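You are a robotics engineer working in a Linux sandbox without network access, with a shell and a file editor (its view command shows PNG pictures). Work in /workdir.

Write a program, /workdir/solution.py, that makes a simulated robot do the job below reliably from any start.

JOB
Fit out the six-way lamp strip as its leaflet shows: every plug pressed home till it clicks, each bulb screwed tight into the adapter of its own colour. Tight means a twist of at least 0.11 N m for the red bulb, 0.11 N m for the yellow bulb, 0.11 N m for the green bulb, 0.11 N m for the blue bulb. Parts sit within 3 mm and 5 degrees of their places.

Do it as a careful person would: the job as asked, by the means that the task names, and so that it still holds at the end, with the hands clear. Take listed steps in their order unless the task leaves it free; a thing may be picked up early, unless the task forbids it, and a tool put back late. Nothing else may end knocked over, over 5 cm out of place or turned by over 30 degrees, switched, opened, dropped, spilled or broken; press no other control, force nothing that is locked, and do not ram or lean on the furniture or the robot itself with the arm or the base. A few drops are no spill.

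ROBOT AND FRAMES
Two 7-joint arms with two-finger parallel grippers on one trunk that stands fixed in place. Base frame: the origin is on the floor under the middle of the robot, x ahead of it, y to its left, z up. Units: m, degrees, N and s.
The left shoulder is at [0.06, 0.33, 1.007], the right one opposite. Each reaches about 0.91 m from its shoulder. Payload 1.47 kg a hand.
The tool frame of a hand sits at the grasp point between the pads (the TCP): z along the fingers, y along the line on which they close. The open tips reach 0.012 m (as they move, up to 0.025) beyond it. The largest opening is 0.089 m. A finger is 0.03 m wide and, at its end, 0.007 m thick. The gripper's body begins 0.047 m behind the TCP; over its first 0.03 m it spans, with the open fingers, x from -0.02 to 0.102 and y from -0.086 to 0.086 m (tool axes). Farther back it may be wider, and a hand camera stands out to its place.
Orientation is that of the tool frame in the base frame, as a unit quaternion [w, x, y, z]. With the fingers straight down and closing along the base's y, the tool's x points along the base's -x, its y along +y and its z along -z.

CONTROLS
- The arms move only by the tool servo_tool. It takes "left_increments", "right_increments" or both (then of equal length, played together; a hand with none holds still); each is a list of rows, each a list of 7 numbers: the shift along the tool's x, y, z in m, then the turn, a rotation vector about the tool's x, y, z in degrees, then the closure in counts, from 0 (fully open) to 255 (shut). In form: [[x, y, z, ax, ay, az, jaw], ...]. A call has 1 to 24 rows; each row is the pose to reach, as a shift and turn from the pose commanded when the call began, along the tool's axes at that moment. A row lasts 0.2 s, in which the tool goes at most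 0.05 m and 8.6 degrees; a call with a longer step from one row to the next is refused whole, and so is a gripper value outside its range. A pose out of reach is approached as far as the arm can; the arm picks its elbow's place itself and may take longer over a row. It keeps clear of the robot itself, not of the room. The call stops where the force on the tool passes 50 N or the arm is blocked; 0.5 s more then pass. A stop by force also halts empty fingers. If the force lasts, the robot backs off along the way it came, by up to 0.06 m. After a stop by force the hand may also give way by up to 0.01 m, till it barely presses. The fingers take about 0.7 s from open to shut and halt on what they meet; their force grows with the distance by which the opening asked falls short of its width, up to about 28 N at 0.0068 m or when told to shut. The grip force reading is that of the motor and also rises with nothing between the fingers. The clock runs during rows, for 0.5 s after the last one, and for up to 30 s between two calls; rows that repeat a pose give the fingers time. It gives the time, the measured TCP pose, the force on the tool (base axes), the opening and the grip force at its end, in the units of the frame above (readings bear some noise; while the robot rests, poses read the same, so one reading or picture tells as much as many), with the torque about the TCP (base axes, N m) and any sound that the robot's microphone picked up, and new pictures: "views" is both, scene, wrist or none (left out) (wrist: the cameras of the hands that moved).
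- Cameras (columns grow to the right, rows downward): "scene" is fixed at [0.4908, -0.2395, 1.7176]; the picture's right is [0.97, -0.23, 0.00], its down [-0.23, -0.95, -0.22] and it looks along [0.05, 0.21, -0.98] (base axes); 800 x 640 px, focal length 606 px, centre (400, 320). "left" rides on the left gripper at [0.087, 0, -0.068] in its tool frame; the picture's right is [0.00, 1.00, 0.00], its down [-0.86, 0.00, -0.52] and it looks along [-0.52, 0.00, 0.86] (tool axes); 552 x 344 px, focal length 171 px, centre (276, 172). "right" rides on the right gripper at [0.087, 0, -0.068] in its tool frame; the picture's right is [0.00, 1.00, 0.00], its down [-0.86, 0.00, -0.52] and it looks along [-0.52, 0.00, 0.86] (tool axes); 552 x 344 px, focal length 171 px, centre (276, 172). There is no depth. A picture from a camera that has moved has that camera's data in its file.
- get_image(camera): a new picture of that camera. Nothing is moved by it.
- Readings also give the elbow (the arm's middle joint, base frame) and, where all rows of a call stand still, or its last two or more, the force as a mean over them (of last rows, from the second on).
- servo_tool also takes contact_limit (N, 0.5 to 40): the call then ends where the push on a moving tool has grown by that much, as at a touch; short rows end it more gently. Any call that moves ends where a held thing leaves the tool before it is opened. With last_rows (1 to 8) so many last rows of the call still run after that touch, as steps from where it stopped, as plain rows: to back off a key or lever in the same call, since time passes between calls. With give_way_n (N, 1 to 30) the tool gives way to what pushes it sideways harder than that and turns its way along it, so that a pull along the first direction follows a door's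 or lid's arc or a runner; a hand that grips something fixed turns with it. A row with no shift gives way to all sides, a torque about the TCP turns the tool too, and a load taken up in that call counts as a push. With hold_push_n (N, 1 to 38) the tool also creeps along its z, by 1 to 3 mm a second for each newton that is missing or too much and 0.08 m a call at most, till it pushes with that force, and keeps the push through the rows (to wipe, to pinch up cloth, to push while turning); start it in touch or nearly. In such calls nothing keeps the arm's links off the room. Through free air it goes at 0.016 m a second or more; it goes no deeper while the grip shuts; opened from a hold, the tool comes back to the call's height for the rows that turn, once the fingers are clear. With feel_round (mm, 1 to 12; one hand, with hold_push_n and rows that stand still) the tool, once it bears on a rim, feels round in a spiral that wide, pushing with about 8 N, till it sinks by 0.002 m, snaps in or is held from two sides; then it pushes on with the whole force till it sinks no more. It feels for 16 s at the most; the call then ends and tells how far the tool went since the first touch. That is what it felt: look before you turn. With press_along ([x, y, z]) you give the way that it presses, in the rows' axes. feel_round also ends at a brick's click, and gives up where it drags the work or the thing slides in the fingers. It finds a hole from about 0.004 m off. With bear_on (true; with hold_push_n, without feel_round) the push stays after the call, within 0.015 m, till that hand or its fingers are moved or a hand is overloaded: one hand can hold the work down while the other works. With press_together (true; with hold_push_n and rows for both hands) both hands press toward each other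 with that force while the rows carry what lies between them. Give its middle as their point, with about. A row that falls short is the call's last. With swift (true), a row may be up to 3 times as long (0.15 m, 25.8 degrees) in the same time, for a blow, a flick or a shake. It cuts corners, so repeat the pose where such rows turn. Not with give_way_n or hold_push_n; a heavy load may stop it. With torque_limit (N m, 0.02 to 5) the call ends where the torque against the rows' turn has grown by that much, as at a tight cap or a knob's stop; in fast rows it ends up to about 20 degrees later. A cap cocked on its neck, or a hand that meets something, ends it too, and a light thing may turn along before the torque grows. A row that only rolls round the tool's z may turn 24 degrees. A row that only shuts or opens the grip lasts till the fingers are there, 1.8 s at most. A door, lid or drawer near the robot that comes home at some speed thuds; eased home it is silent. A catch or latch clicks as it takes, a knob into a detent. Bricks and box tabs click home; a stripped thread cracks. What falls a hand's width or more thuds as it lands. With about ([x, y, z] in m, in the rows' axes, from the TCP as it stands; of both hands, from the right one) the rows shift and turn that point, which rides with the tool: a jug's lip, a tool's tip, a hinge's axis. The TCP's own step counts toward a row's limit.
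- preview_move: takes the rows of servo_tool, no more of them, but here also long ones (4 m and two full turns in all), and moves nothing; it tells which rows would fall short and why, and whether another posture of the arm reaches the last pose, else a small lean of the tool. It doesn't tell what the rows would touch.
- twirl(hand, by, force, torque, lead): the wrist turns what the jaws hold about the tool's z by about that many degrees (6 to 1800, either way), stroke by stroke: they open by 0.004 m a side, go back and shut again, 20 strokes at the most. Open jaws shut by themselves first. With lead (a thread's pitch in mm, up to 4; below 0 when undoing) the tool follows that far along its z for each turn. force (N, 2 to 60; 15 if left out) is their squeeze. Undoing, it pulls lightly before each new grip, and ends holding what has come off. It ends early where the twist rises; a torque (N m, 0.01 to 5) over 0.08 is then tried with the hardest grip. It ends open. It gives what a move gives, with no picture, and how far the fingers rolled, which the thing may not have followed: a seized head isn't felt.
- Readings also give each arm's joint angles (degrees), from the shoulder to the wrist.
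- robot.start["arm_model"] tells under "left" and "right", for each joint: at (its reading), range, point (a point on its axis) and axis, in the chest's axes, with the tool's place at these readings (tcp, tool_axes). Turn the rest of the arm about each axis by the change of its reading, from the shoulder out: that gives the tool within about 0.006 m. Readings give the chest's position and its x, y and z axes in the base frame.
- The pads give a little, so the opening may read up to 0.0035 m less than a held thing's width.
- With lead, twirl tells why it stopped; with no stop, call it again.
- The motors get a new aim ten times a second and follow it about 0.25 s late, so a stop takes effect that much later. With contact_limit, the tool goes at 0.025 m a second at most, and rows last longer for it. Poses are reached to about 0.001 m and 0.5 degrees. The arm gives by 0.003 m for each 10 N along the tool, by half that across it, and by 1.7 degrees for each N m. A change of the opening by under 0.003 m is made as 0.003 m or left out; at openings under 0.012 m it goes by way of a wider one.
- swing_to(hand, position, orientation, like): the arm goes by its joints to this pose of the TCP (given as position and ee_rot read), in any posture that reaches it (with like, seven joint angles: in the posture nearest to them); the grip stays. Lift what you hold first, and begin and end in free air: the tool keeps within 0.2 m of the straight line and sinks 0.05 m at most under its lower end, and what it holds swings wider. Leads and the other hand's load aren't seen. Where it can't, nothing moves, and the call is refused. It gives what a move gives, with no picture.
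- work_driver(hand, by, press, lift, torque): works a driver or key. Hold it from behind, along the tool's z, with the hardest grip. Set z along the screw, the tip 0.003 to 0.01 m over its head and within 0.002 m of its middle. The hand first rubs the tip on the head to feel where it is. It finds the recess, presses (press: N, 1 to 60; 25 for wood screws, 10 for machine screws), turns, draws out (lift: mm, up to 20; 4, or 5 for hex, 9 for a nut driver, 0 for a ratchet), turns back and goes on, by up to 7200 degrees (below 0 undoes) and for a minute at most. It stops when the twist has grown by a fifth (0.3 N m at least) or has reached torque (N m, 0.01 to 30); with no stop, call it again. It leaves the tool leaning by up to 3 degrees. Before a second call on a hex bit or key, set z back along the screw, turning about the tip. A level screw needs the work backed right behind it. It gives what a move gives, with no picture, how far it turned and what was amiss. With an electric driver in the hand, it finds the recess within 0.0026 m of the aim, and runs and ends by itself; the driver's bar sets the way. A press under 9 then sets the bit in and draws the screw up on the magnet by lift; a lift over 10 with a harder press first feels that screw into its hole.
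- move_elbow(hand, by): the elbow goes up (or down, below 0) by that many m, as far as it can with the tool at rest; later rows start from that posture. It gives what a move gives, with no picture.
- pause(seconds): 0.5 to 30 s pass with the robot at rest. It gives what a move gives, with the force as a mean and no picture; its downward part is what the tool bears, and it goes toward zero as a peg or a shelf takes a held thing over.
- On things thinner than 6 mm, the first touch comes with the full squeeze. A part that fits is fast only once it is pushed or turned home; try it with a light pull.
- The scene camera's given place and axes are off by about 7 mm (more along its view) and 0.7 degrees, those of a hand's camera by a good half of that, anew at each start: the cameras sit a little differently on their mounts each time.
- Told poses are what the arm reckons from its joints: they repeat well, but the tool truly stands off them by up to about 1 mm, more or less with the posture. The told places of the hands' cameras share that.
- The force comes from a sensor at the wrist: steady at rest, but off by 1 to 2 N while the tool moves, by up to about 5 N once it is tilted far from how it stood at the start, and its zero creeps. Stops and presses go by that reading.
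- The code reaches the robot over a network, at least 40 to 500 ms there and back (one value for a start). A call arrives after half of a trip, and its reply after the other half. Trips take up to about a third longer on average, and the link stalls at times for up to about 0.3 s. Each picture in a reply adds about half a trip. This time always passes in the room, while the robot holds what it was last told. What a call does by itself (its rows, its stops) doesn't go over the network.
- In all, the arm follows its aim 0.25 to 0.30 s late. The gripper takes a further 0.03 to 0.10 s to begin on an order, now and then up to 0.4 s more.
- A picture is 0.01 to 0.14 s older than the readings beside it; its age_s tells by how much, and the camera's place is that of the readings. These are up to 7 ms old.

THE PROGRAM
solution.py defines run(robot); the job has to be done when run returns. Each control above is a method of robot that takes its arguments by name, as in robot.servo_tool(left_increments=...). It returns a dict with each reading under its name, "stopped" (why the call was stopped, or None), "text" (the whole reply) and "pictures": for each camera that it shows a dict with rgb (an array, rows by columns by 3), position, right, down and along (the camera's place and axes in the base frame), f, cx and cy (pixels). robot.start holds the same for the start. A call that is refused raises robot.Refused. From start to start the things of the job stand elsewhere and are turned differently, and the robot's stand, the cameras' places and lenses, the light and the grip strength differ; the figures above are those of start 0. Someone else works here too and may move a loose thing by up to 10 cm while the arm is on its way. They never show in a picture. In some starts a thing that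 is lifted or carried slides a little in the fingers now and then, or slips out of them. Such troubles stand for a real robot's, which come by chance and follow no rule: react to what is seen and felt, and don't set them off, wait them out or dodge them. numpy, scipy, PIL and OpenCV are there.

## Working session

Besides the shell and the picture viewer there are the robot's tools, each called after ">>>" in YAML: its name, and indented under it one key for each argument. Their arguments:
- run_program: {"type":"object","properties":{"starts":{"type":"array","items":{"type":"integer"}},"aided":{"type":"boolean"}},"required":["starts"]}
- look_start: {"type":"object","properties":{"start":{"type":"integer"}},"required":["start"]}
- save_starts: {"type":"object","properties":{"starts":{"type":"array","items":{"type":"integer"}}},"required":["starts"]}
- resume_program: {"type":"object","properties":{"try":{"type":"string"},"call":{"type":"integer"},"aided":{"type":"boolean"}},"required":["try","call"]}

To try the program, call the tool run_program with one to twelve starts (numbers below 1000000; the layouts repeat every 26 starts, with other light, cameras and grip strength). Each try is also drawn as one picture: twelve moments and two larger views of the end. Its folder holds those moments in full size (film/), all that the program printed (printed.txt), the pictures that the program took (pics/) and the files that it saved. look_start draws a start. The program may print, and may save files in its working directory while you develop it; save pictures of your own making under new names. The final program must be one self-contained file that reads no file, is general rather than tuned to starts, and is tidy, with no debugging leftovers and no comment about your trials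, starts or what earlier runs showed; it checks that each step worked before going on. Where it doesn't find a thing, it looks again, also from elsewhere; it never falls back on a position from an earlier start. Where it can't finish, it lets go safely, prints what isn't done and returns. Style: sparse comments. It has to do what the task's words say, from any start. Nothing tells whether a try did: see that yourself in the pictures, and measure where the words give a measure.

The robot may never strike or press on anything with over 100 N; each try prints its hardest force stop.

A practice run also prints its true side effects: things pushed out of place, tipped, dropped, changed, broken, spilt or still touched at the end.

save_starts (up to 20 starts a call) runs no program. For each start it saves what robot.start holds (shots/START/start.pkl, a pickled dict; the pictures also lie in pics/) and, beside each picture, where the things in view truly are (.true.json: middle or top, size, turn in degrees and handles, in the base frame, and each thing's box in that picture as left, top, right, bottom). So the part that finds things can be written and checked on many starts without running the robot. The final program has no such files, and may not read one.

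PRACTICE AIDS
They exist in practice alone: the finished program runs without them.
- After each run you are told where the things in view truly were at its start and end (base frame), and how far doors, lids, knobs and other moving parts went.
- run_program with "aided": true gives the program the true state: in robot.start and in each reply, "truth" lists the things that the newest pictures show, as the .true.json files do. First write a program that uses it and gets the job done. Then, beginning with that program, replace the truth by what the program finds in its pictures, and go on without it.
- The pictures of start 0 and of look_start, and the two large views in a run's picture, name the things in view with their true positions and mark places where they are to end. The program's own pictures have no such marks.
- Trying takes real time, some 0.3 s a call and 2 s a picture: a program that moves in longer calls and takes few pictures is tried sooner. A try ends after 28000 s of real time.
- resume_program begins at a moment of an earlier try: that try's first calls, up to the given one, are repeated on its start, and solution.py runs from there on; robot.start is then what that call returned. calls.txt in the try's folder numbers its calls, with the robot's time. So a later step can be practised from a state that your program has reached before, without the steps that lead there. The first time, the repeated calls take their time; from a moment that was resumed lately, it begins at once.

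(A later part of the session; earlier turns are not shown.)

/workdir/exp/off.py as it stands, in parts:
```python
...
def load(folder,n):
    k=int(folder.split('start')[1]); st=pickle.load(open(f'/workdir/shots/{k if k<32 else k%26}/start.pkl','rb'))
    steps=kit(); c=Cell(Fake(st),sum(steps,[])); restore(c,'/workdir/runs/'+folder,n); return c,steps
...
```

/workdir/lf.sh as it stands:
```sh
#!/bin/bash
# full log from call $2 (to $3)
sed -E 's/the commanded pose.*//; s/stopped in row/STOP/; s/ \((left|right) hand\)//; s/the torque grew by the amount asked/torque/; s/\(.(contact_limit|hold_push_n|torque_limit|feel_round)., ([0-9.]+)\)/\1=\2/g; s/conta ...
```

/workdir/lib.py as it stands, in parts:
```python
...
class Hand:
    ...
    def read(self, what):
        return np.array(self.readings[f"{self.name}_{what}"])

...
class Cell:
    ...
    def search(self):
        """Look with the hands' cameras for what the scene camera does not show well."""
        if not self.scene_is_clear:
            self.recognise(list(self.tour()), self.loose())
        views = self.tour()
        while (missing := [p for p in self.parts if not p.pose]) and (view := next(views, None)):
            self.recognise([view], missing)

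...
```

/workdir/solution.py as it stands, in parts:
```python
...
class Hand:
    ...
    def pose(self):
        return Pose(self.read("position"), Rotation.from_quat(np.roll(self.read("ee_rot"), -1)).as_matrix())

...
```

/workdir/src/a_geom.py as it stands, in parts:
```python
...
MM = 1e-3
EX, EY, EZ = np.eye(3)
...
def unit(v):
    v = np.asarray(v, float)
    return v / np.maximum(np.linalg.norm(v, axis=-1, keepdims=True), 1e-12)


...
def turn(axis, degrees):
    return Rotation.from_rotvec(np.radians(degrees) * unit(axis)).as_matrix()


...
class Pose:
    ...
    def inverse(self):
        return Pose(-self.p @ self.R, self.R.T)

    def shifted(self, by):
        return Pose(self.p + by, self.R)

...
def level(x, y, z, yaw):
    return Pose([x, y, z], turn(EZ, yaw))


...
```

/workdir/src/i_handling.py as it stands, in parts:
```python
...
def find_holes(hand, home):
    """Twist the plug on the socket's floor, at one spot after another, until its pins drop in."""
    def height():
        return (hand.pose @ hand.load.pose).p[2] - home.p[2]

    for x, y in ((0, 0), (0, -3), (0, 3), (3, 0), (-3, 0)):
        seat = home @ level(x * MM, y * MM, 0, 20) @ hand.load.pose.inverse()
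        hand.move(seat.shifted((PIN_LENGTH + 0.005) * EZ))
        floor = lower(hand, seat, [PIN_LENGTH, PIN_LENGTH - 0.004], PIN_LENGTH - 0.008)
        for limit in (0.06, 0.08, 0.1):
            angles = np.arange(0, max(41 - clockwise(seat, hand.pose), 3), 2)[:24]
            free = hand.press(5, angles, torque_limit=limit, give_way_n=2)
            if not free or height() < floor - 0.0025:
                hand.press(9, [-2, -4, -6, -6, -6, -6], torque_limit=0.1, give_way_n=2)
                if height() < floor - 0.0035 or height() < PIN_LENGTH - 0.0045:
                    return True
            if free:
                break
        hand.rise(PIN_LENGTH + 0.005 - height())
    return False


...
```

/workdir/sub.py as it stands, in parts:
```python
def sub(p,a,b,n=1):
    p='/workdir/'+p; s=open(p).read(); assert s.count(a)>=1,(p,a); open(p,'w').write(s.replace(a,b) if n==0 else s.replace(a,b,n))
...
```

```bash
cd /workdir && W=150 ./lf.sh 053_start239 126 145; echo; W=150 ./lf.sh 053_start227 74 90 | grep -v "no clear way"
```

```text
126 294.9 r servo 18 cl=3 [ 617.4 -177.7 821. ] g 40.7 F [-0.6,1.8,0.0] T [-0.18,0.0,-0.2] STOP 11: force; 
126 295 lower -> 14.9
127 295.9 r servo 1 [ 617.8 -177.8 828.6] g 40.7 F [-0.3,1.5,-0.1] T [-0.15,0.02,-0.14] 
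128 298.4 r servo 16 cl=3 [ 615.6 -179.3 820.3] g 40.7 F [-0.7,1.7,0.0] T [-0.17,0.0,-0.19] STOP 8: force; 
128 298 lower -> 14.2
129 299.5 r servo 1 [ 615.1 -178.9 828.6] g 40.7 F [-0.9,1.9,0.3] T [-0.22,0.01,-0.22] 
130 302.0 r servo 16 cl=3 [ 618.8 -176.7 820.4] g 40.7 F [-0.5,1.7,0.3] T [-0.19,0.04,-0.18] STOP 9: force; 
130 302 lower -> 14.3
131 303.0 r servo 1 [ 618.6 -176.8 827.1] g 40.7 F [-0.4,1.6,0.0] T [-0.17,0.02,-0.17] 
132 305.6 r servo 16 cl=3 [ 613.2 -179.9 818.8] g 40.7 F [0.3,2.2,0.3] T [-0.1,-0.05,-0.17] STOP 9: force; 
132 306 lower -> 12.7
133 306.7 r servo 1 [ 612.8 -180. 827.8] g 40.7 F [-0.5,1.8,0.1] T [-0.19,0.03,-0.19] 
134 309.4 r servo 16 cl=3 [ 621.5 -175.6 817. ] g 40.7 F [-0.3,2.1,-0.1] T [-0.21,0.01,-0.21] STOP 9: force; 
134 309 lower -> 10.9
135 310.5 r servo 1 [ 621.4 -175.7 827.8] g 40.7 F [-0.4,1.7,-0.2] T [-0.16,0.0,-0.18] 
136 313.0 r servo 16 cl=3 [ 613.7 -179.3 822.4] g 40.7 F [-0.6,1.9,0.0] T [-0.19,0.01,-0.2] STOP 8: force; 
136 313 lower -> 16.3
137 314.1 r servo 1 [ 613.8 -179.6 828. ] g 40.7 F [-0.3,1.9,-0.2] T [-0.19,0.01,-0.19] 
138 316.8 r servo 16 cl=3 [ 621.4 -176.4 816.4] g 40.7 F [-0.7,1.7,-0.1] T [-0.16,-0.02,-0.19] STOP 9: force; 
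138 317 lower -> 10.3
139 317.8 r servo 1 [ 620.8 -176.1 828.3] g 40.7 F [-0.2,1.8,0.1] T [-0.19,0.04,-0.18] 
140 320.5 r servo 16 cl=3 [ 610.8 -181.5 822.9] g 40.7 F [-0.9,1.3,1.0] T [-0.18,0.01,-0.18] STOP 8: force; 
140 320 lower -> 16.8
141 321.5 r servo 1 [ 611. -181. 827.6] g 40.7 F [-0.5,1.6,0.1] T [-0.18,0.02,-0.18] 
142 324.6 r servo 16 cl=3 [ 623.7 -174. 815. ] g 40.7 F [-0.4,1.6,0.0] T [-0.17,0.03,-0.17] STOP 9: force; 
142 325 lower -> 8.9
143 325.6 r servo 1 [ 623.4 -173.9 828.7] g 40.7 F [-0.2,1.9,0.1] T [-0.2,0.06,-0.19] 
144 326.6 r servo 1 [ 623.3 -173.9 838.4] g 40.7 F [-0.6,1.9,-0.1] T [-0.19,0.0,-0.2] 
144 327 SETBACK the red adapter does not go in
144 327 == checkpoint
145 327.8 r swing 0 [ 618.3 -178.3 836.5] g 40.7 F [-0.5,2.1,0.1] T [-0.22,0.03,-0.22] [ 2 30 1 135 -34 -41 9]

74 187.5 l swing 0 [432.8 8.4 846.4] g 59.7 F [1.0,-0.6,-0.6] T [0.05,0.03,0.0] [ 29 11 25 135 97 -11 -2]
75 189.3 l swing 0 [426.5 6. 844. ] g 59.7 F [1.2,-0.5,-0.6] T [0.05,0.1,0.01] [ 22 24 35 113 135 -34 14]
76 190.7 l swing 0 [422.2 5. 842.7] g 59.7 F [0.6,0.2,-0.2] T [-0.04,0.06,-0.03] [ 13 30 40 104 149 -40 24]
77 191 look 22 drift [ 0.6 -0.1 0.1]
77 191 review night light [446.3 -19.7 778.1] tilt 90
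78 192.8 l servo 1 [420.2 5.7 841.6] g 59.7 F [0.3,-0.2,-0.1] T [0.03,0.01,-0.01] 
79 196.2 l servo 12 cl=6 [430.3 -4.2 793.9] g 59.7 F [0.6,-0.1,0.0] T [0.01,0.05,-0.01] 
80 198.0 l servo 1 [430.3 -4. 793.7] g 46.7 F [0.6,0.1,0.1] T [0.0,0.06,-0.02] 
81 203.8 l servo 24 [430.5 -3.8 839.5] g 46.7 F [0.9,-0.2,-0.3] T [0.04,0.11,-0.02] 
82 204 look 24 drift [ 0.2 -0. 0.1]
82 204 load [-5.6 -0. 18.4] [ 55.2 0. -15.4] night light [446.2 -20. 823.5] tilt 90
82 204 SETBACK no way to bring the night light to its place
82 204 == checkpoint
83 205.8 l swing 0 [432.5 -0.9 818.7] g 46.7 F [0.7,0.1,-0.2] T [-0.01,0.09,-0.03] [ 10 36 42 101 149 -38 20]
84 206 look 17 drift [ 0.5 -0.2 0.3]
84 206 load [-5.8 -0. 18.6] [ 55.2 0. -15.3] night light [447.8 -17.8 802.6] tilt 90
85 209.3 l servo 13 cl=3 [432.2 -0.4 793.7] g 46.7 F [0.7,-0.3,0.1] T [0.04,0.07,-0.01] STOP 10: force; 
85 209 lower -> -0.1
86 210.6 l servo 1 [432.2 -0.5 793.7] g 53.7 F [0.7,-0.1,-0.2] T [-0.01,0.08,-0.02] 
87 212.1 l servo 3 [432.5 0.1 845.4] g 53.7 F [0.4,0.0,-0.1] T [0.01,0.03,-0.02] 
87 212 REFUSED swing_to left [ -3 -36 60 167 122 -20 30] [368.9 256.5 929.4] it found no way ther
88 214.8 l swing 0 [ 501.5 343.1 1005.1] g 53.7 F [1.2,-0.6,-0.6] T [0.09,0.02,0.18] [-24 -9 47 133 121 -35 26]
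89 216.4 l swing 0 [ 466.6 446.8 1005.9] g 53.7 F [1.3,-0.8,-1.1] T [0.12,-0.05,0.2] [-38 -30 42 154 102 -9 30]
90 218.3 l swing 0 [ 408.9 535.3 1005.1] g 53.7 F [1.1,-0.6,-1.0] T [0.09,-0.02,0.14] [-56 -41 25 159 70 28 36]
```

```bash
cd /workdir && cat > exp/st1.py <<'E'
import glob,re,sys,collections
C=collections.Counter(); H=collections.Counter()
for f in sorted(sum([glob.glob(f'runs/{p}_*/log.txt') for p in sys.argv[1:]],[])):
    L=open(f).read().split('\n'); cur=None
    for i,l in enumerate(L+['NOTE pick x']):
        if 'NOTE pick' in l or '== checkpoint' in l:
            if cur:
                d=cur['l'].split('->')[-1]
                (C if d=='31' else H)[(d,cur['n'])]+=1
                if d=='31' and cur['n']>2: print(f.split('/')[1],cur['l'],cur['n'],cur['load'][:70])
                if d in('19','23','14') and cur['n']>3: print('  hole',f.split('/')[1],cur['l'],cur['n'])
            cur=dict(l=l,n=0,load='') if 'NOTE pick' in l else None
        elif cur and ' lower ->' in l: cur['n']+=1
        elif cur and ' load ' in l: cur['load']=l.split(' load ')[1]
print(sorted(C.items())); print(sorted(H.items()))
E
python3 exp/st1.py 048 049 053
```

```text
048_start202 152 319 NOTE pick blue adapter right cost 1.74 sl24 d-1 op53 ->31 3 [-6.5 -0.  27.8] [ 21.9  -0.  -53. ] blue adapter [ 781.3 -123.5  820.
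048_start204 163 362 NOTE pick blue adapter right cost 1.39 sl12 d3 op53 ->31 3 [-5.   0.  25.3] [ 10.6  -0.  -56.3] blue adapter [ 713.7 -140.7  820.
048_start204 446 990 NOTE pick green adapter left cost 1.72 sl12 d3 op53 ->31 3 [-4.8  0.  23. ] [ 11.7  -0.  -56.1] green adapter [716.  -12.8 825.6]
048_start208 93 205 NOTE pick night light right cost 1.37 sl12 d6 op59 ->31 3 [-1.   0.  17.9] [ 11.9   0.  -56. ] night light [664.7  63.7 820.6] t
  hole 049_start212 291 603 NOTE pick green adapter right cost 1.18 sl74 d10 op53 ->19 7
  hole 049_start213 116 263 NOTE pick red adapter right cost 1.06 sl58 d10 op53 ->19 5
  hole 049_start214 35 88 NOTE pick green bulb right cost 3.58 sl74 d7 op53 ->23 6
049_start216 146 319 NOTE pick blue adapter left cost 1.36 sl12 d11 op53 ->31 3 [-0.1  0.  13.8] [ 11.9   0.  -56.1] blue adapter [710.3  17.7 825.4] 
  hole 053_start224 15 43 NOTE pick red bulb right cost 2.70 sl58 d6 op57 ->23 7
  hole 053_start227 191 457 NOTE pick night light right cost 2.45 sl58 d4 op55 ->19 9
053_start227 313 754 NOTE pick yellow adapter left cost 1.40 sl0 d10 op53 ->31 5 [-0.2  0.  12.9] [  0.2   0.  -57.3] yellow adapter [575.5 154.3 825.4
  hole 053_start230 16 47 NOTE pick yellow bulb left cost 3.17 sl66 d6 op53 ->23 6
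053_start233 171 399 NOTE pick green adapter left cost 1.56 sl12 d11 op53 ->31 5 [ 0.   0.  13.7] [ 11.7   0.  -56.1] green adapter [656.  143.1 825.3]
053_start234 76 187 NOTE pick night light right cost 1.44 sl12 d6 op59 ->31 3 [-1.5  0.  17.3] [ 12.   0. -56.] night light [666.1  62.7 820.8] tilt
  hole 053_start239 111 263 NOTE pick red adapter right cost 1.03 sl58 d11 op53 ->19 9
[(('31', 0), 4), (('31', 1), 203), (('31', 2), 5), (('31', 3), 6), (('31', 5), 2)]
[(('14', 0), 3), (('14', 1), 278), (('14', 3), 3), (('19', 0), 8), (('19', 1), 191), (('19', 2), 2), (('19', 3), 2), (('19', 5), 1), (('19', 7), 1), (('19', 9), 2), (('23', 0), 1), (('23', 1), 24), (('23', 2), 1), (('23', 6), 2), (('23', 7), 1)]
```

```bash
cd /workdir && W=125 ./lf.sh 053_start233 184 211 | grep -v "lower ->"; echo; W=125 ./lf.sh 053_start227 322 356 | grep -v "lower ->"
```

```text
184 430 look 145 drift [-1.2 -0.9 -0. ]
184 430 load [ 0. 0. 13.7] [ 11.7 0. -56.1] green adapter [656. 143.1 825.3] tilt 0
185 431.9 l servo 3 [654.5 145.7 840.4] g 40.8 F [-0.4,-0.5,-0.2] T [0.06,-0.04,0.02] 
186 434.4 l servo 11 cl=3 [654.5 145.7 834.4] g 40.8 F [-0.2,-0.2,0.3] T [0.02,-0.07,0.01] STOP 9: force; 
187 440.5 l servo 21 push=5 tl=0.06 [656.5 146. 834.2] g 40.8 F [-0.3,-0.8,4.5] T [0.03,0.0,0.02] 
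188 442.4 l servo 5 push=1 [655.3 147. 834.7] g 40.8 F [-0.2,-0.2,-0.3] T [0.03,-0.03,0.01] 
189 443.4 l servo 1 [655.5 146.7 841.9] g 40.8 F [-0.3,-0.5,-0.7] T [0.06,-0.05,0.01] 
190 445.4 l servo 6 [654.6 142.3 841.2] g 40.8 F [-0.1,-0.3,-0.3] T [0.05,-0.01,0.01] 
191 447.9 l servo 11 cl=3 [654.6 142.3 834.3] g 40.8 F [0.0,0.1,0.3] T [-0.03,-0.05,0.0] STOP 9: force; 
192 456.0 l servo 21 push=5 tl=0.06 [656.7 143.8 834.3] g 40.8 F [-0.2,-0.8,4.5] T [0.07,-0.14,0.04] 
193 457.8 l servo 5 push=1 [655.5 143.4 834.5] g 40.8 F [-0.5,-0.3,0.0] T [0.07,-0.06,0.02] 
194 458.8 l servo 1 [655.8 143.2 841.6] g 40.8 F [-0.5,-0.4,-0.5] T [0.07,-0.07,0.01] 
195 460.8 l servo 6 [653.7 148.4 840.8] g 40.8 F [0.0,-0.6,-0.8] T [0.08,-0.01,0.02] 
196 463.2 l servo 11 cl=3 [654.2 148.7 834.4] g 40.8 F [-0.7,-0.4,0.2] T [0.05,-0.12,0.02] STOP 9: force; 
197 468.2 l servo 21 push=5 tl=0.06 [657. 150.1 834.2] g 40.8 F [0.0,0.0,4.8] T [0.07,-0.04,0.03] 
198 470.0 l servo 5 push=1 [655.1 150. 834.3] g 40.8 F [-0.3,0.0,0.8] T [0.08,-0.03,0.01] 
199 470.9 l servo 1 [655.5 150.1 840.8] g 40.8 F [0.0,-0.3,-0.1] T [0.06,0.01,0.0] 
200 473.0 l servo 6 [658.5 145.4 841. ] g 40.8 F [-0.2,-0.2,-0.1] T [0.04,-0.02,0.0] 
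201 475.4 l servo 11 cl=3 [658. 145.2 834.2] g 40.8 F [0.5,-0.1,0.0] T [0.01,0.05,0.0] STOP 8: force; 
202 482.5 l servo 21 push=5 tl=0.06 [660.5 146.5 834.3] g 40.8 F [-0.2,-1.5,4.7] T [-0.13,-0.01,0.02] 
203 484.2 l servo 5 push=1 [659. 147.5 834.2] g 40.8 F [-0.2,-0.2,0.5] T [0.03,-0.02,0.01] 
204 485.2 l servo 1 [659.1 146.7 840.9] g 40.8 F [-0.3,0.2,-0.8] T [-0.04,-0.05,0.01] 
205 487.2 l servo 6 [651.3 144.7 841.3] g 40.8 F [0.1,-0.1,-0.5] T [0.02,0.01,0.0] 
206 489.5 l servo 11 cl=3 [651.7 144.7 834.4] g 40.8 F [0.0,-0.2,0.1] T [0.02,-0.05,0.01] STOP 8: force; 
207 492.6 l servo 21 push=5 tl=0.06 [651.4 145.5 829.2] g 40.8 F [0.4,-0.2,1.5] T [0.01,-0.06,0.11] STOP 12: torque; 
208 494.0 l servo 6 push=9 tl=0.1 [652.1 145. 828.6] g 40.8 F [1.4,-0.8,0.7] T [0.0,0.01,-0.12] STOP 4: torque; 
209 496.3 l servo 8 push=26 [654.7 144.6 815.9] g 40.8 F [-6.0,1.7,24.5] T [-0.07,0.07,0.06] heard: snap
210 499.1 l servo 10 push=1 [652.3 145.3 815.7] g 40.8 F [0.9,-0.6,0.3] T [-0.12,0.08,0.03] 
211 500.3 l servo 1 [652.3 145.5 815.5] g 47.5 F [0.0,-0.1,-0.2] T [0.01,0.0,0.01] 

322 774.6 l servo 1 [558.8 -28.1 809.1] g 40.8 F [0.0,-0.8,0.0] T [0.13,0.02,-0.01] 
323 780.4 l servo 24 cl=7 [558.8 -28.1 855.9] g 40.8 F [0.2,-0.6,-0.9] T [0.09,0.04,-0.02] 
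324 780 look 80 drift [ 0.1 0. -0.1]
324 780 load [-0.2 0. 12.9] [ 0.2 0. -57.3] yellow adapter [559.3 -27.4 822.4] tilt 1
325 783.4 l swing 0 [574.3 153.5 859.5] g 40.8 F [-0.3,-1.0,-0.4] T [0.14,-0.03,-0.01] [ 23 21 -4 108 2 51 -27]
326 783 look 125 drift [-0.1 -0.3 -0.5]
326 783 load [-0.2 0. 12.9] [ 0.2 0. -57.3] yellow adapter [575.5 154.3 825.4] tilt 0
327 785.6 l servo 3 [575. 153.9 841.5] g 40.8 F [0.2,-1.3,-0.4] T [0.19,0.04,-0.01] 
328 788.2 l servo 11 cl=3 [575.1 154. 835.1] g 40.8 F [0.1,-0.9,0.3] T [0.13,0.05,-0.02] STOP 8: force; 
329 794.6 l servo 21 push=5 tl=0.06 [575.7 153. 834.9] g 40.8 F [-0.8,0.0,4.3] T [0.15,0.03,-0.01] 
330 796.5 l servo 5 push=1 [574.9 153. 834.8] g 40.8 F [-0.4,-0.8,-0.5] T [0.12,-0.04,-0.01] 
331 797.7 l servo 1 [574.4 153.5 841.4] g 40.8 F [0.1,-0.8,-0.7] T [0.11,0.03,-0.01] 
332 799.8 l servo 6 [575.1 150.7 841.1] g 40.8 F [0.2,-0.8,-0.2] T [0.12,0.03,-0.02] 
333 802.4 l servo 11 cl=3 [574.9 150.7 835. ] g 40.8 F [0.5,-1.1,0.4] T [0.18,0.07,-0.01] STOP 8: force; 
334 807.9 l servo 21 push=5 tl=0.06 [576. 151.4 835. ] g 40.8 F [0.0,-0.6,4.7] T [0.2,-0.02,0.01] 
335 809.9 l servo 5 push=1 [574.7 151.4 834.9] g 40.8 F [0.1,-0.9,0.4] T [0.16,0.02,-0.01] 
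336 811.0 l servo 1 [574.6 151.4 840.9] g 40.8 F [0.0,-0.9,-0.8] T [0.13,0.01,-0.02] 
337 813.1 l servo 6 [575.4 155.8 841.1] g 40.8 F [-0.3,-1.1,-0.7] T [0.16,-0.04,-0.02] 
338 815.7 l servo 11 cl=3 [575.2 155.6 834.8] g 40.8 F [0.0,-1.1,0.4] T [0.16,0.02,-0.01] STOP 8: force; 
339 822.0 l servo 21 push=5 tl=0.06 [575.7 154.3 835. ] g 40.8 F [0.7,-2.1,4.5] T [0.11,0.04,0.01] 
340 824.0 l servo 5 push=1 [574.9 155.6 835. ] g 40.8 F [0.1,-0.6,-0.1] T [0.15,0.04,-0.02] 
341 825.1 l servo 1 [574.6 155.3 841.4] g 40.8 F [-0.1,-1.0,-0.9] T [0.15,0.0,-0.01] 
342 827.2 l servo 6 [578.5 153.2 841.1] g 40.8 F [-0.2,-1.3,-0.9] T [0.19,-0.02,-0.01] 
343 829.7 l servo 11 cl=3 [578.1 153.3 835. ] g 40.8 F [0.4,-1.1,0.3] T [0.16,0.06,-0.01] STOP 8: force; 
344 835.3 l servo 21 push=5 tl=0.06 [578.4 152.3 834.9] g 40.8 F [-0.4,-2.3,5.0] T [0.1,0.1,-0.01] 
345 837.2 l servo 5 push=1 [577.7 153.6 834.9] g 40.8 F [-0.4,-1.4,0.4] T [0.19,0.03,-0.02] 
346 838.3 l servo 1 [577.4 153. 843. ] g 40.8 F [-0.2,-1.0,-0.3] T [0.15,-0.02,-0.02] 
347 840.5 l servo 6 [571.7 153.1 842.2] g 40.8 F [-0.1,-1.3,-0.7] T [0.18,0.0,-0.02] 
348 843.1 l servo 11 cl=3 [572.4 153. 834.9] g 40.8 F [0.0,-1.3,0.1] T [0.21,0.03,-0.01] STOP 9: force; 
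349 847.7 l servo 21 push=5 tl=0.06 [572.6 153.2 830.2] g 40.8 F [0.5,-1.1,0.8] T [0.18,-0.08,0.11] STOP 15: torque; 
350 849.3 l servo 6 push=9 tl=0.1 [573.2 152.8 829.1] g 40.8 F [0.6,-1.4,0.4] T [0.21,-0.05,-0.17] STOP 4: torque; 
351 851.9 l servo 8 push=26 [575.4 152.3 816.6] g 40.8 F [-4.9,0.6,24.7] T [0.12,0.11,0.03] heard: snap
352 854.8 l servo 10 push=1 [573.4 153. 816.6] g 40.8 F [-0.2,-1.5,0.5] T [0.15,0.13,-0.02] 
353 856.1 l servo 1 [573.5 153.1 815.5] g 47.5 F [0.0,-1.3,0.0] T [0.2,0.0,-0.01] 
354 857.6 l servo 3 [573.2 153.6 863.9] g 47.5 F [-0.1,-1.4,-0.1] T [0.2,-0.01,-0.01] 
354 858 == checkpoint
354 858 plan lay_down 0 green adapter left cost 1.85 slant 79 roll -0 open 89 6.0s
355 866.5 l swing 0 [567.3 4.4 871.1] g 47.5 F [0.4,-1.6,-0.4] T [0.2,0.01,0.03] [ 32 20 -1 115 18 25 49]
356 867.8 l swing 0 [568. 4.4 810.6] g 47.5 F [0.7,-1.6,-0.7] T [0.21,0.05,0.02] [ 32 27 0 116 24 18 44]
```

```bash
cd /workdir && cat > exp/st2.py <<'E'
import glob,re,sys,numpy as np
np.set_printoptions(precision=1,suppress=True,linewidth=200)
R=[]
def P(l): return np.array([float(x) for x in re.search(r'\[([^\]]*)\] g',l).group(1).split()])
for f in sorted(sum([glob.glob(f'runs/{p}_*/log.txt') for p in sys.argv[1:]],[])):
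    L=open(f).read().split('\n')
    for i,l in enumerate(L):
        if 'NOTE pick' in l and l.endswith('->31'):
            j=next((k for k in range(i+1,len(L)) if 'NOTE pick' in L[k] or 'checkpoint' in L[k]),len(L))
            B=L[i:j]; sn=[k for k,x in enumerate(B) if 'snap' in x]
            if not sn: continue
            lo=[k for k,x in enumerate(B) if 'lower ->' in x]
            first=P(B[lo[0]-1]); last=P(B[sn[0]+2]); sw=P(B[lo[0]+1])
            sh=np.array([60,330 if ' left ' in l else -330]); o=first[:2]-sh; d=np.linalg.norm(o); o/=d; t=np.array([-o[1],o[0]])
            sl=int(re.search(r'sl(-?\d+)',l).group(1))
            m=re.search(r'row (\d+)',B[lo[-1]+1])
            R.append([(last-first)[:2]@o,(last-first)[:2]@t,(sw-first)[:2]@o,(sw-first)[:2]@t,len(lo),sl,d,int(m.group(1)) if m else 22])
R=np.array(R); print(len(R),'mean',R.mean(0),'sd',R.std(0))
print(R[R[:,4]>1])
for s in (0,12,24,36): m=np.abs(R[:,5])==s; print(s,m.sum(),R[m].mean(0),R[m].std(0))
print(np.bincount(R[:,7].astype(int)))
print(np.percentile(np.hypot(R[:,0],R[:,1]),[50,80,90,95,99,100]))
E
python3 exp/st2.py 048 049 053
```

```text
215 mean [ -1.    0.2  -0.3   0.5   1.1   5.5 623.7  13.9] sd [ 1.   1.2  0.7  0.9  0.5  9.9 97.   1.7]
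[[ -2.9   1.4   1.4   4.7   3.   24.  747.4  14. ]
 [ -3.8  -0.5   0.6  -0.4   3.   12.  682.5  13. ]
 [  0.3  -0.8   0.4   1.2   3.   12.  739.9  14. ]
 [ -1.9  -0.2   0.9   0.7   3.   12.  719.9  16. ]
 [ -3.7   0.6   0.5   1.8   2.   12.  704.6  14. ]
 [ -2.3   2.4   0.6   0.2   2.    0.  433.   14. ]
 [ -0.7   2.3   1.    2.1   3.   12.  719.4  16. ]
 [ -0.2   1.8   1.1   0.1   2.    0.  432.8  17. ]
 [ -0.3   2.    0.6   0.9   2.    0.  602.6  14. ]
 [ -1.2  -1.4   0.9  -0.8   5.    0.  544.3  15. ]
 [ -2.   -0.8   1.8   0.9   5.   12.  622.4  12. ]
 [ -2.6  -0.2   0.1   1.3   3.   12.  720.1  13. ]
 [ -1.1  -1.9   0.3  -0.4   2.    0.  670.1  12. ]]
0 114 [ -0.9  -0.2  -0.2  -0.    1.1   0.  565.8  13.8] [ 0.9  1.1  0.6  0.5  0.4  0.  79.3  1.5]
12 77 [ -1.3   0.4  -0.4   0.7   1.2   9.2 674.6  14.1] [ 1.1  1.   0.8  0.6  0.7  7.7 73.9  1.5]
24 20 [ -0.9   1.5  -0.8   1.9   1.1  16.8 732.9  13.7] [ 1.   0.9  0.9  1.   0.4 17.1 18.3  1.9]
36 4 [  0.4   1.9   0.5   2.1   1.   36.  747.4  11. ] [0.6 0.8 0.3 1.3 0.  0.  8.2 3.6]
[ 0  0  0  0  0  0  1  0  1  0  7  5 15 53 66 40 17  7  2  0  1]
[1.6 2.3 2.6 3.3 3.6 3.8]
```

```bash
cd /workdir && W=150 ./lf.sh 053_start239 111 125 | grep -v "servo"; W=150 ./lf.sh 053_start239 145 160 | head -14; export PYTHONPATH=$PYTHONPATH:exp OMP_NUM_THREADS=1; n=$(W=150 ./lf.sh 053_start239 111 125 | grep look | tail -1 | cut -d' ' -f1); python3 exp/pv.py 053_start239:$n,146
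```

```text
111 263 look 49 drift [ 0.3 -0.6 -0.3]
111 263 found red adapter [ 378.9 -148.6 751.5] tilt 89
111 263 0.6s
111 263 review red adapter [ 378.9 -148.7 751.5] tilt 89
111 263 inspect red adapter [ 378.9 -148.7 751.5] tilt 89
111 263 NOTE pick red adapter right cost 1.03 sl58 d11 op53 ->19
113 270.4 r swing 0 [ 354.8 -105.7 808.4] g 53.9 F [0.3,1.1,0.4] T [-0.12,0.07,-0.02] [ 47 5 1 141 -32 48 -22]
114 271.8 r swing 0 [ 351.8 -103.6 806.6] g 53.9 F [0.6,1.6,0.4] T [-0.14,0.09,-0.07] [ 48 7 4 140 -38 52 -41]
115 272 look 5 drift [-0. 0. -0.]
115 272 review red adapter [ 378.8 -147.6 751.2] tilt 89
120 284 look 4 drift [ 0. 0. -0.]
120 284 load [-0.7 0.1 15.2] [ 48.7 -0. -30.2] red adapter [ 379.7 -149.2 796.7] tilt 90
121 286.9 r swing 0 [ 465.4 -139.8 839.4] g 40.7 F [0.4,0.8,-0.2] T [-0.1,0.09,-0.02] [ 38 0 -12 146 -36 18 -24]
122 288.4 r swing 0 [ 516.6 -150.9 838.5] g 40.7 F [0.3,0.7,-0.2] T [-0.09,0.08,-0.02] [ 18 7 -3 147 -34 -6 -13]
123 290.3 r swing 0 [ 618.9 -176.9 839.3] g 40.7 F [-0.3,2.2,-0.3] T [-0.17,0.01,-0.24] [ 4 33 -1 135 -31 -48 8]
124 291.3 r swing 0 [ 619. -177.1 834.3] g 40.7 F [-0.3,1.7,0.1] T [-0.16,0.05,-0.19] [ 4 34 -1 135 -31 -49 7]
125 291 look 113 drift [ 0.9 -0.3 0.2]
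125 291 load [-0.2 0.1 16.9] [ 46.2 -0. -33.8] red adapter [ 632.6 -170.2 804.6] tilt 4
145 327.8 r swing 0 [ 618.3 -178.3 836.5] g 40.7 F [-0.5,2.1,0.1] T [-0.22,0.03,-0.22] [ 2 30 1 135 -34 -41 9]
146 328 look 116 drift [ 0.7 -0. 0.1]
146 328 load [ 2.2 0.1 18.7] [ 55.6 -0. -14. ] red adapter [ 625.7 -174.9 807.9] tilt 22
147 331.7 r swing 0 [ 603. -192.8 858.8] g 40.7 F [-0.4,2.1,0.0] T [-0.2,0.03,-0.22] [-16 30 17 140 -35 -46 -4]
148 333.4 r swing 0 [ 572.4 -222.8 858.9] g 40.7 F [-0.9,2.1,0.1] T [-0.15,0.06,-0.29] [-49 49 44 147 -33 -56 -35]
149 334.8 r swing 0 [ 556.6 -236.8 828.7] g 40.7 F [-1.0,2.6,0.1] T [-0.13,0.05,-0.37] [-59 68 49 149 -33 -58 -52]
150 335 look 82 drift [0.4 0.2 0.6]
150 335 load [ 2.4 0. 18.6] [ 55.6 -0. -13.8] red adapter [ 572.6 -228.3 805.4] tilt 0
151 339.6 r servo 18 cl=3 [ 556.7 -237. 799. ] g 40.7 F [-0.7,2.6,1.1] T [-0.12,0.02,-0.4] STOP 17: force; 
151 340 lower -> 1.2
152 340.8 r servo 1 [ 556.6 -237. 798.9] g 47.5 F [-0.9,2.6,0.7] T [-0.14,0.07,-0.36] 
153 342.3 r servo 3 [ 556.2 -237.9 847.1] g 47.5 F [-1.0,2.7,0.3] T [-0.11,0.0,-0.37] 
154 344.6 r swing 0 [ 506.1 -442.7 909.9] g 47.5 F [-0.2,2.4,0.7] T [-0.18,0.07,-0.25] [-71 0 42 162 -34 -38 -50]
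155 347.6 r swing 0 [ 226.8 -663.9 1034.9] g 47.5 F [0.7,-0.3,0.2] T [0.05,0.13,-0.01] [-68 -28 10 135 -9 64 -54]
```

View /workdir/tmp/a.png

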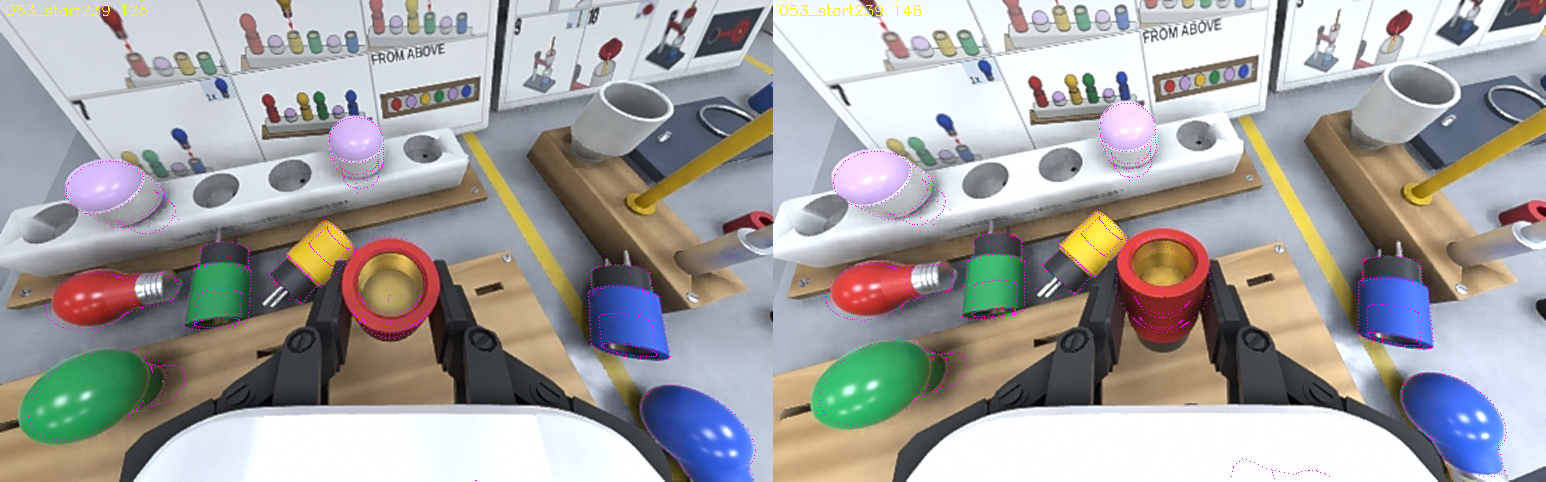

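```bash
cd /workdir && cat > exp/st3.py <<'E'
import glob,re,sys,numpy as np,collections
np.set_printoptions(precision=3,suppress=True,linewidth=200)
N=collections.defaultdict(list); fin=[]
for f in sorted(sum([glob.glob(f'runs/{p}_*/log.txt') for p in sys.argv[1:]],[])):
    L=open(f).read().split('\n'); free=[]; last=None; seq=[]
    for l in L:
        if ' run_down ' in l or ' tighten ' in l: last=l.split()[2:]
        if 'plan screw' in l: free=[]; last=None; seq=[]
        m=re.search(r'bore (-?[\d.]+) at (-?\d+)',l)
        if m and last:
            if last[:2]==['run_down','True']: free.append(float(m.group(1)))
            else: seq.append((last[0][0],float(last[2]),float(m.group(1)),int(m.group(2))))
        m=re.search(r'NOTE screwed (\w+) bulb (\d+) sw (\d+) sl (-?\d+)',l)
        if m:
            sl=abs(int(m.group(4))); N[sl]+=free[:-1]; fin.append((sl,int(m.group(2)),seq[-1][1],seq[-1][2],seq[-1][0]=='t',len(seq)))
for s in sorted(N): print(s,len(N[s]),np.mean(N[s]).round(3),np.std(N[s]).round(3),np.percentile(N[s],[1,99]))
F=np.array(fin,float)
for s in sorted(N): m=F[:,0]==s; print(s,m.sum(),F[m].mean(0),F[m].std(0),np.percentile(F[m,1],[0,5,50,95,100]))
print(F[F[:,4]==0])
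E
python3 exp/st3.py 048 049 053; ls runs | grep "^02[23]"
```

```text
0 333 0.017 0.01 [-0.013  0.035]
12 111 0.016 0.012 [-0.008  0.036]
24 122 0.017 0.016 [-0.022  0.047]
36 19 0.019 0.015 [-0.002  0.057]
0 90 [  0.    711.189   0.162   0.162   1.      2.   ] [0.    1.374 0.009 0.009 0.    0.   ] [707. 709. 711. 713. 714.]
12 25 [ 12.    710.76    0.162   0.161   1.      2.72 ] [0.    1.556 0.01  0.011 0.    1.484] [707.  708.2 711.  713.  714. ]
24 20 [ 24.    711.35    0.166   0.164   1.      2.2  ] [0.    2.33  0.011 0.012 0.    0.6  ] [708.   708.95 711.   715.1  717.  ]
36 5 [ 36.    708.4     0.167   0.155   1.      5.   ] [0.    1.02  0.01  0.009 0.    3.688] [707.  707.2 708.  709.8 710. ]
[]
022_start0
023_start0
```

```bash
cd /workdir && cp -r src tmp/src_v1 && python3 - <<'E'
from sub import *
sub('src/i_handling.py','''    for x, y in ((0, 0), (0, -3), (0, 3), (3, 0), (-3, 0)):
        seat = home @ level(x * MM, y * MM, 0, 20) @ hand.load.pose.inverse()
''','''    # Under the push the arm gives outward, so the spots are centred a little toward the shoulder.
    inward = unit((hand.chain.shoulder - home.p) * [1, 1, 0]) * MM
    ring = [inward + 3 * turn(EZ, by) @ inward for by in (60, -60, 180, 0, 120, -120)]
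    for shift in (inward, *ring):
        seat = home.shifted(shift) @ level(0, 0, 0, 20) @ hand.load.pose.inverse()
''')
E
sed -n '/^def turn/,/^def /p;/^def level/,/^def /p;/def shifted/,/def /p' src/a_geom.py; python3 build.py exp/dev.py && python3 -c "import ast;ast.parse(open('solution.py').read())"
```

```text
def turn(axis, degrees):
    return Rotation.from_rotvec(np.radians(degrees) * unit(axis)).as_matrix()


def spin(vector):
    def shifted(self, by):
        return Pose(self.p + by, self.R)

    def nudged(self, x):
def level(x, y, z, yaw):
    return Pose([x, y, z], turn(EZ, yaw))


def clockwise(first, last):
```

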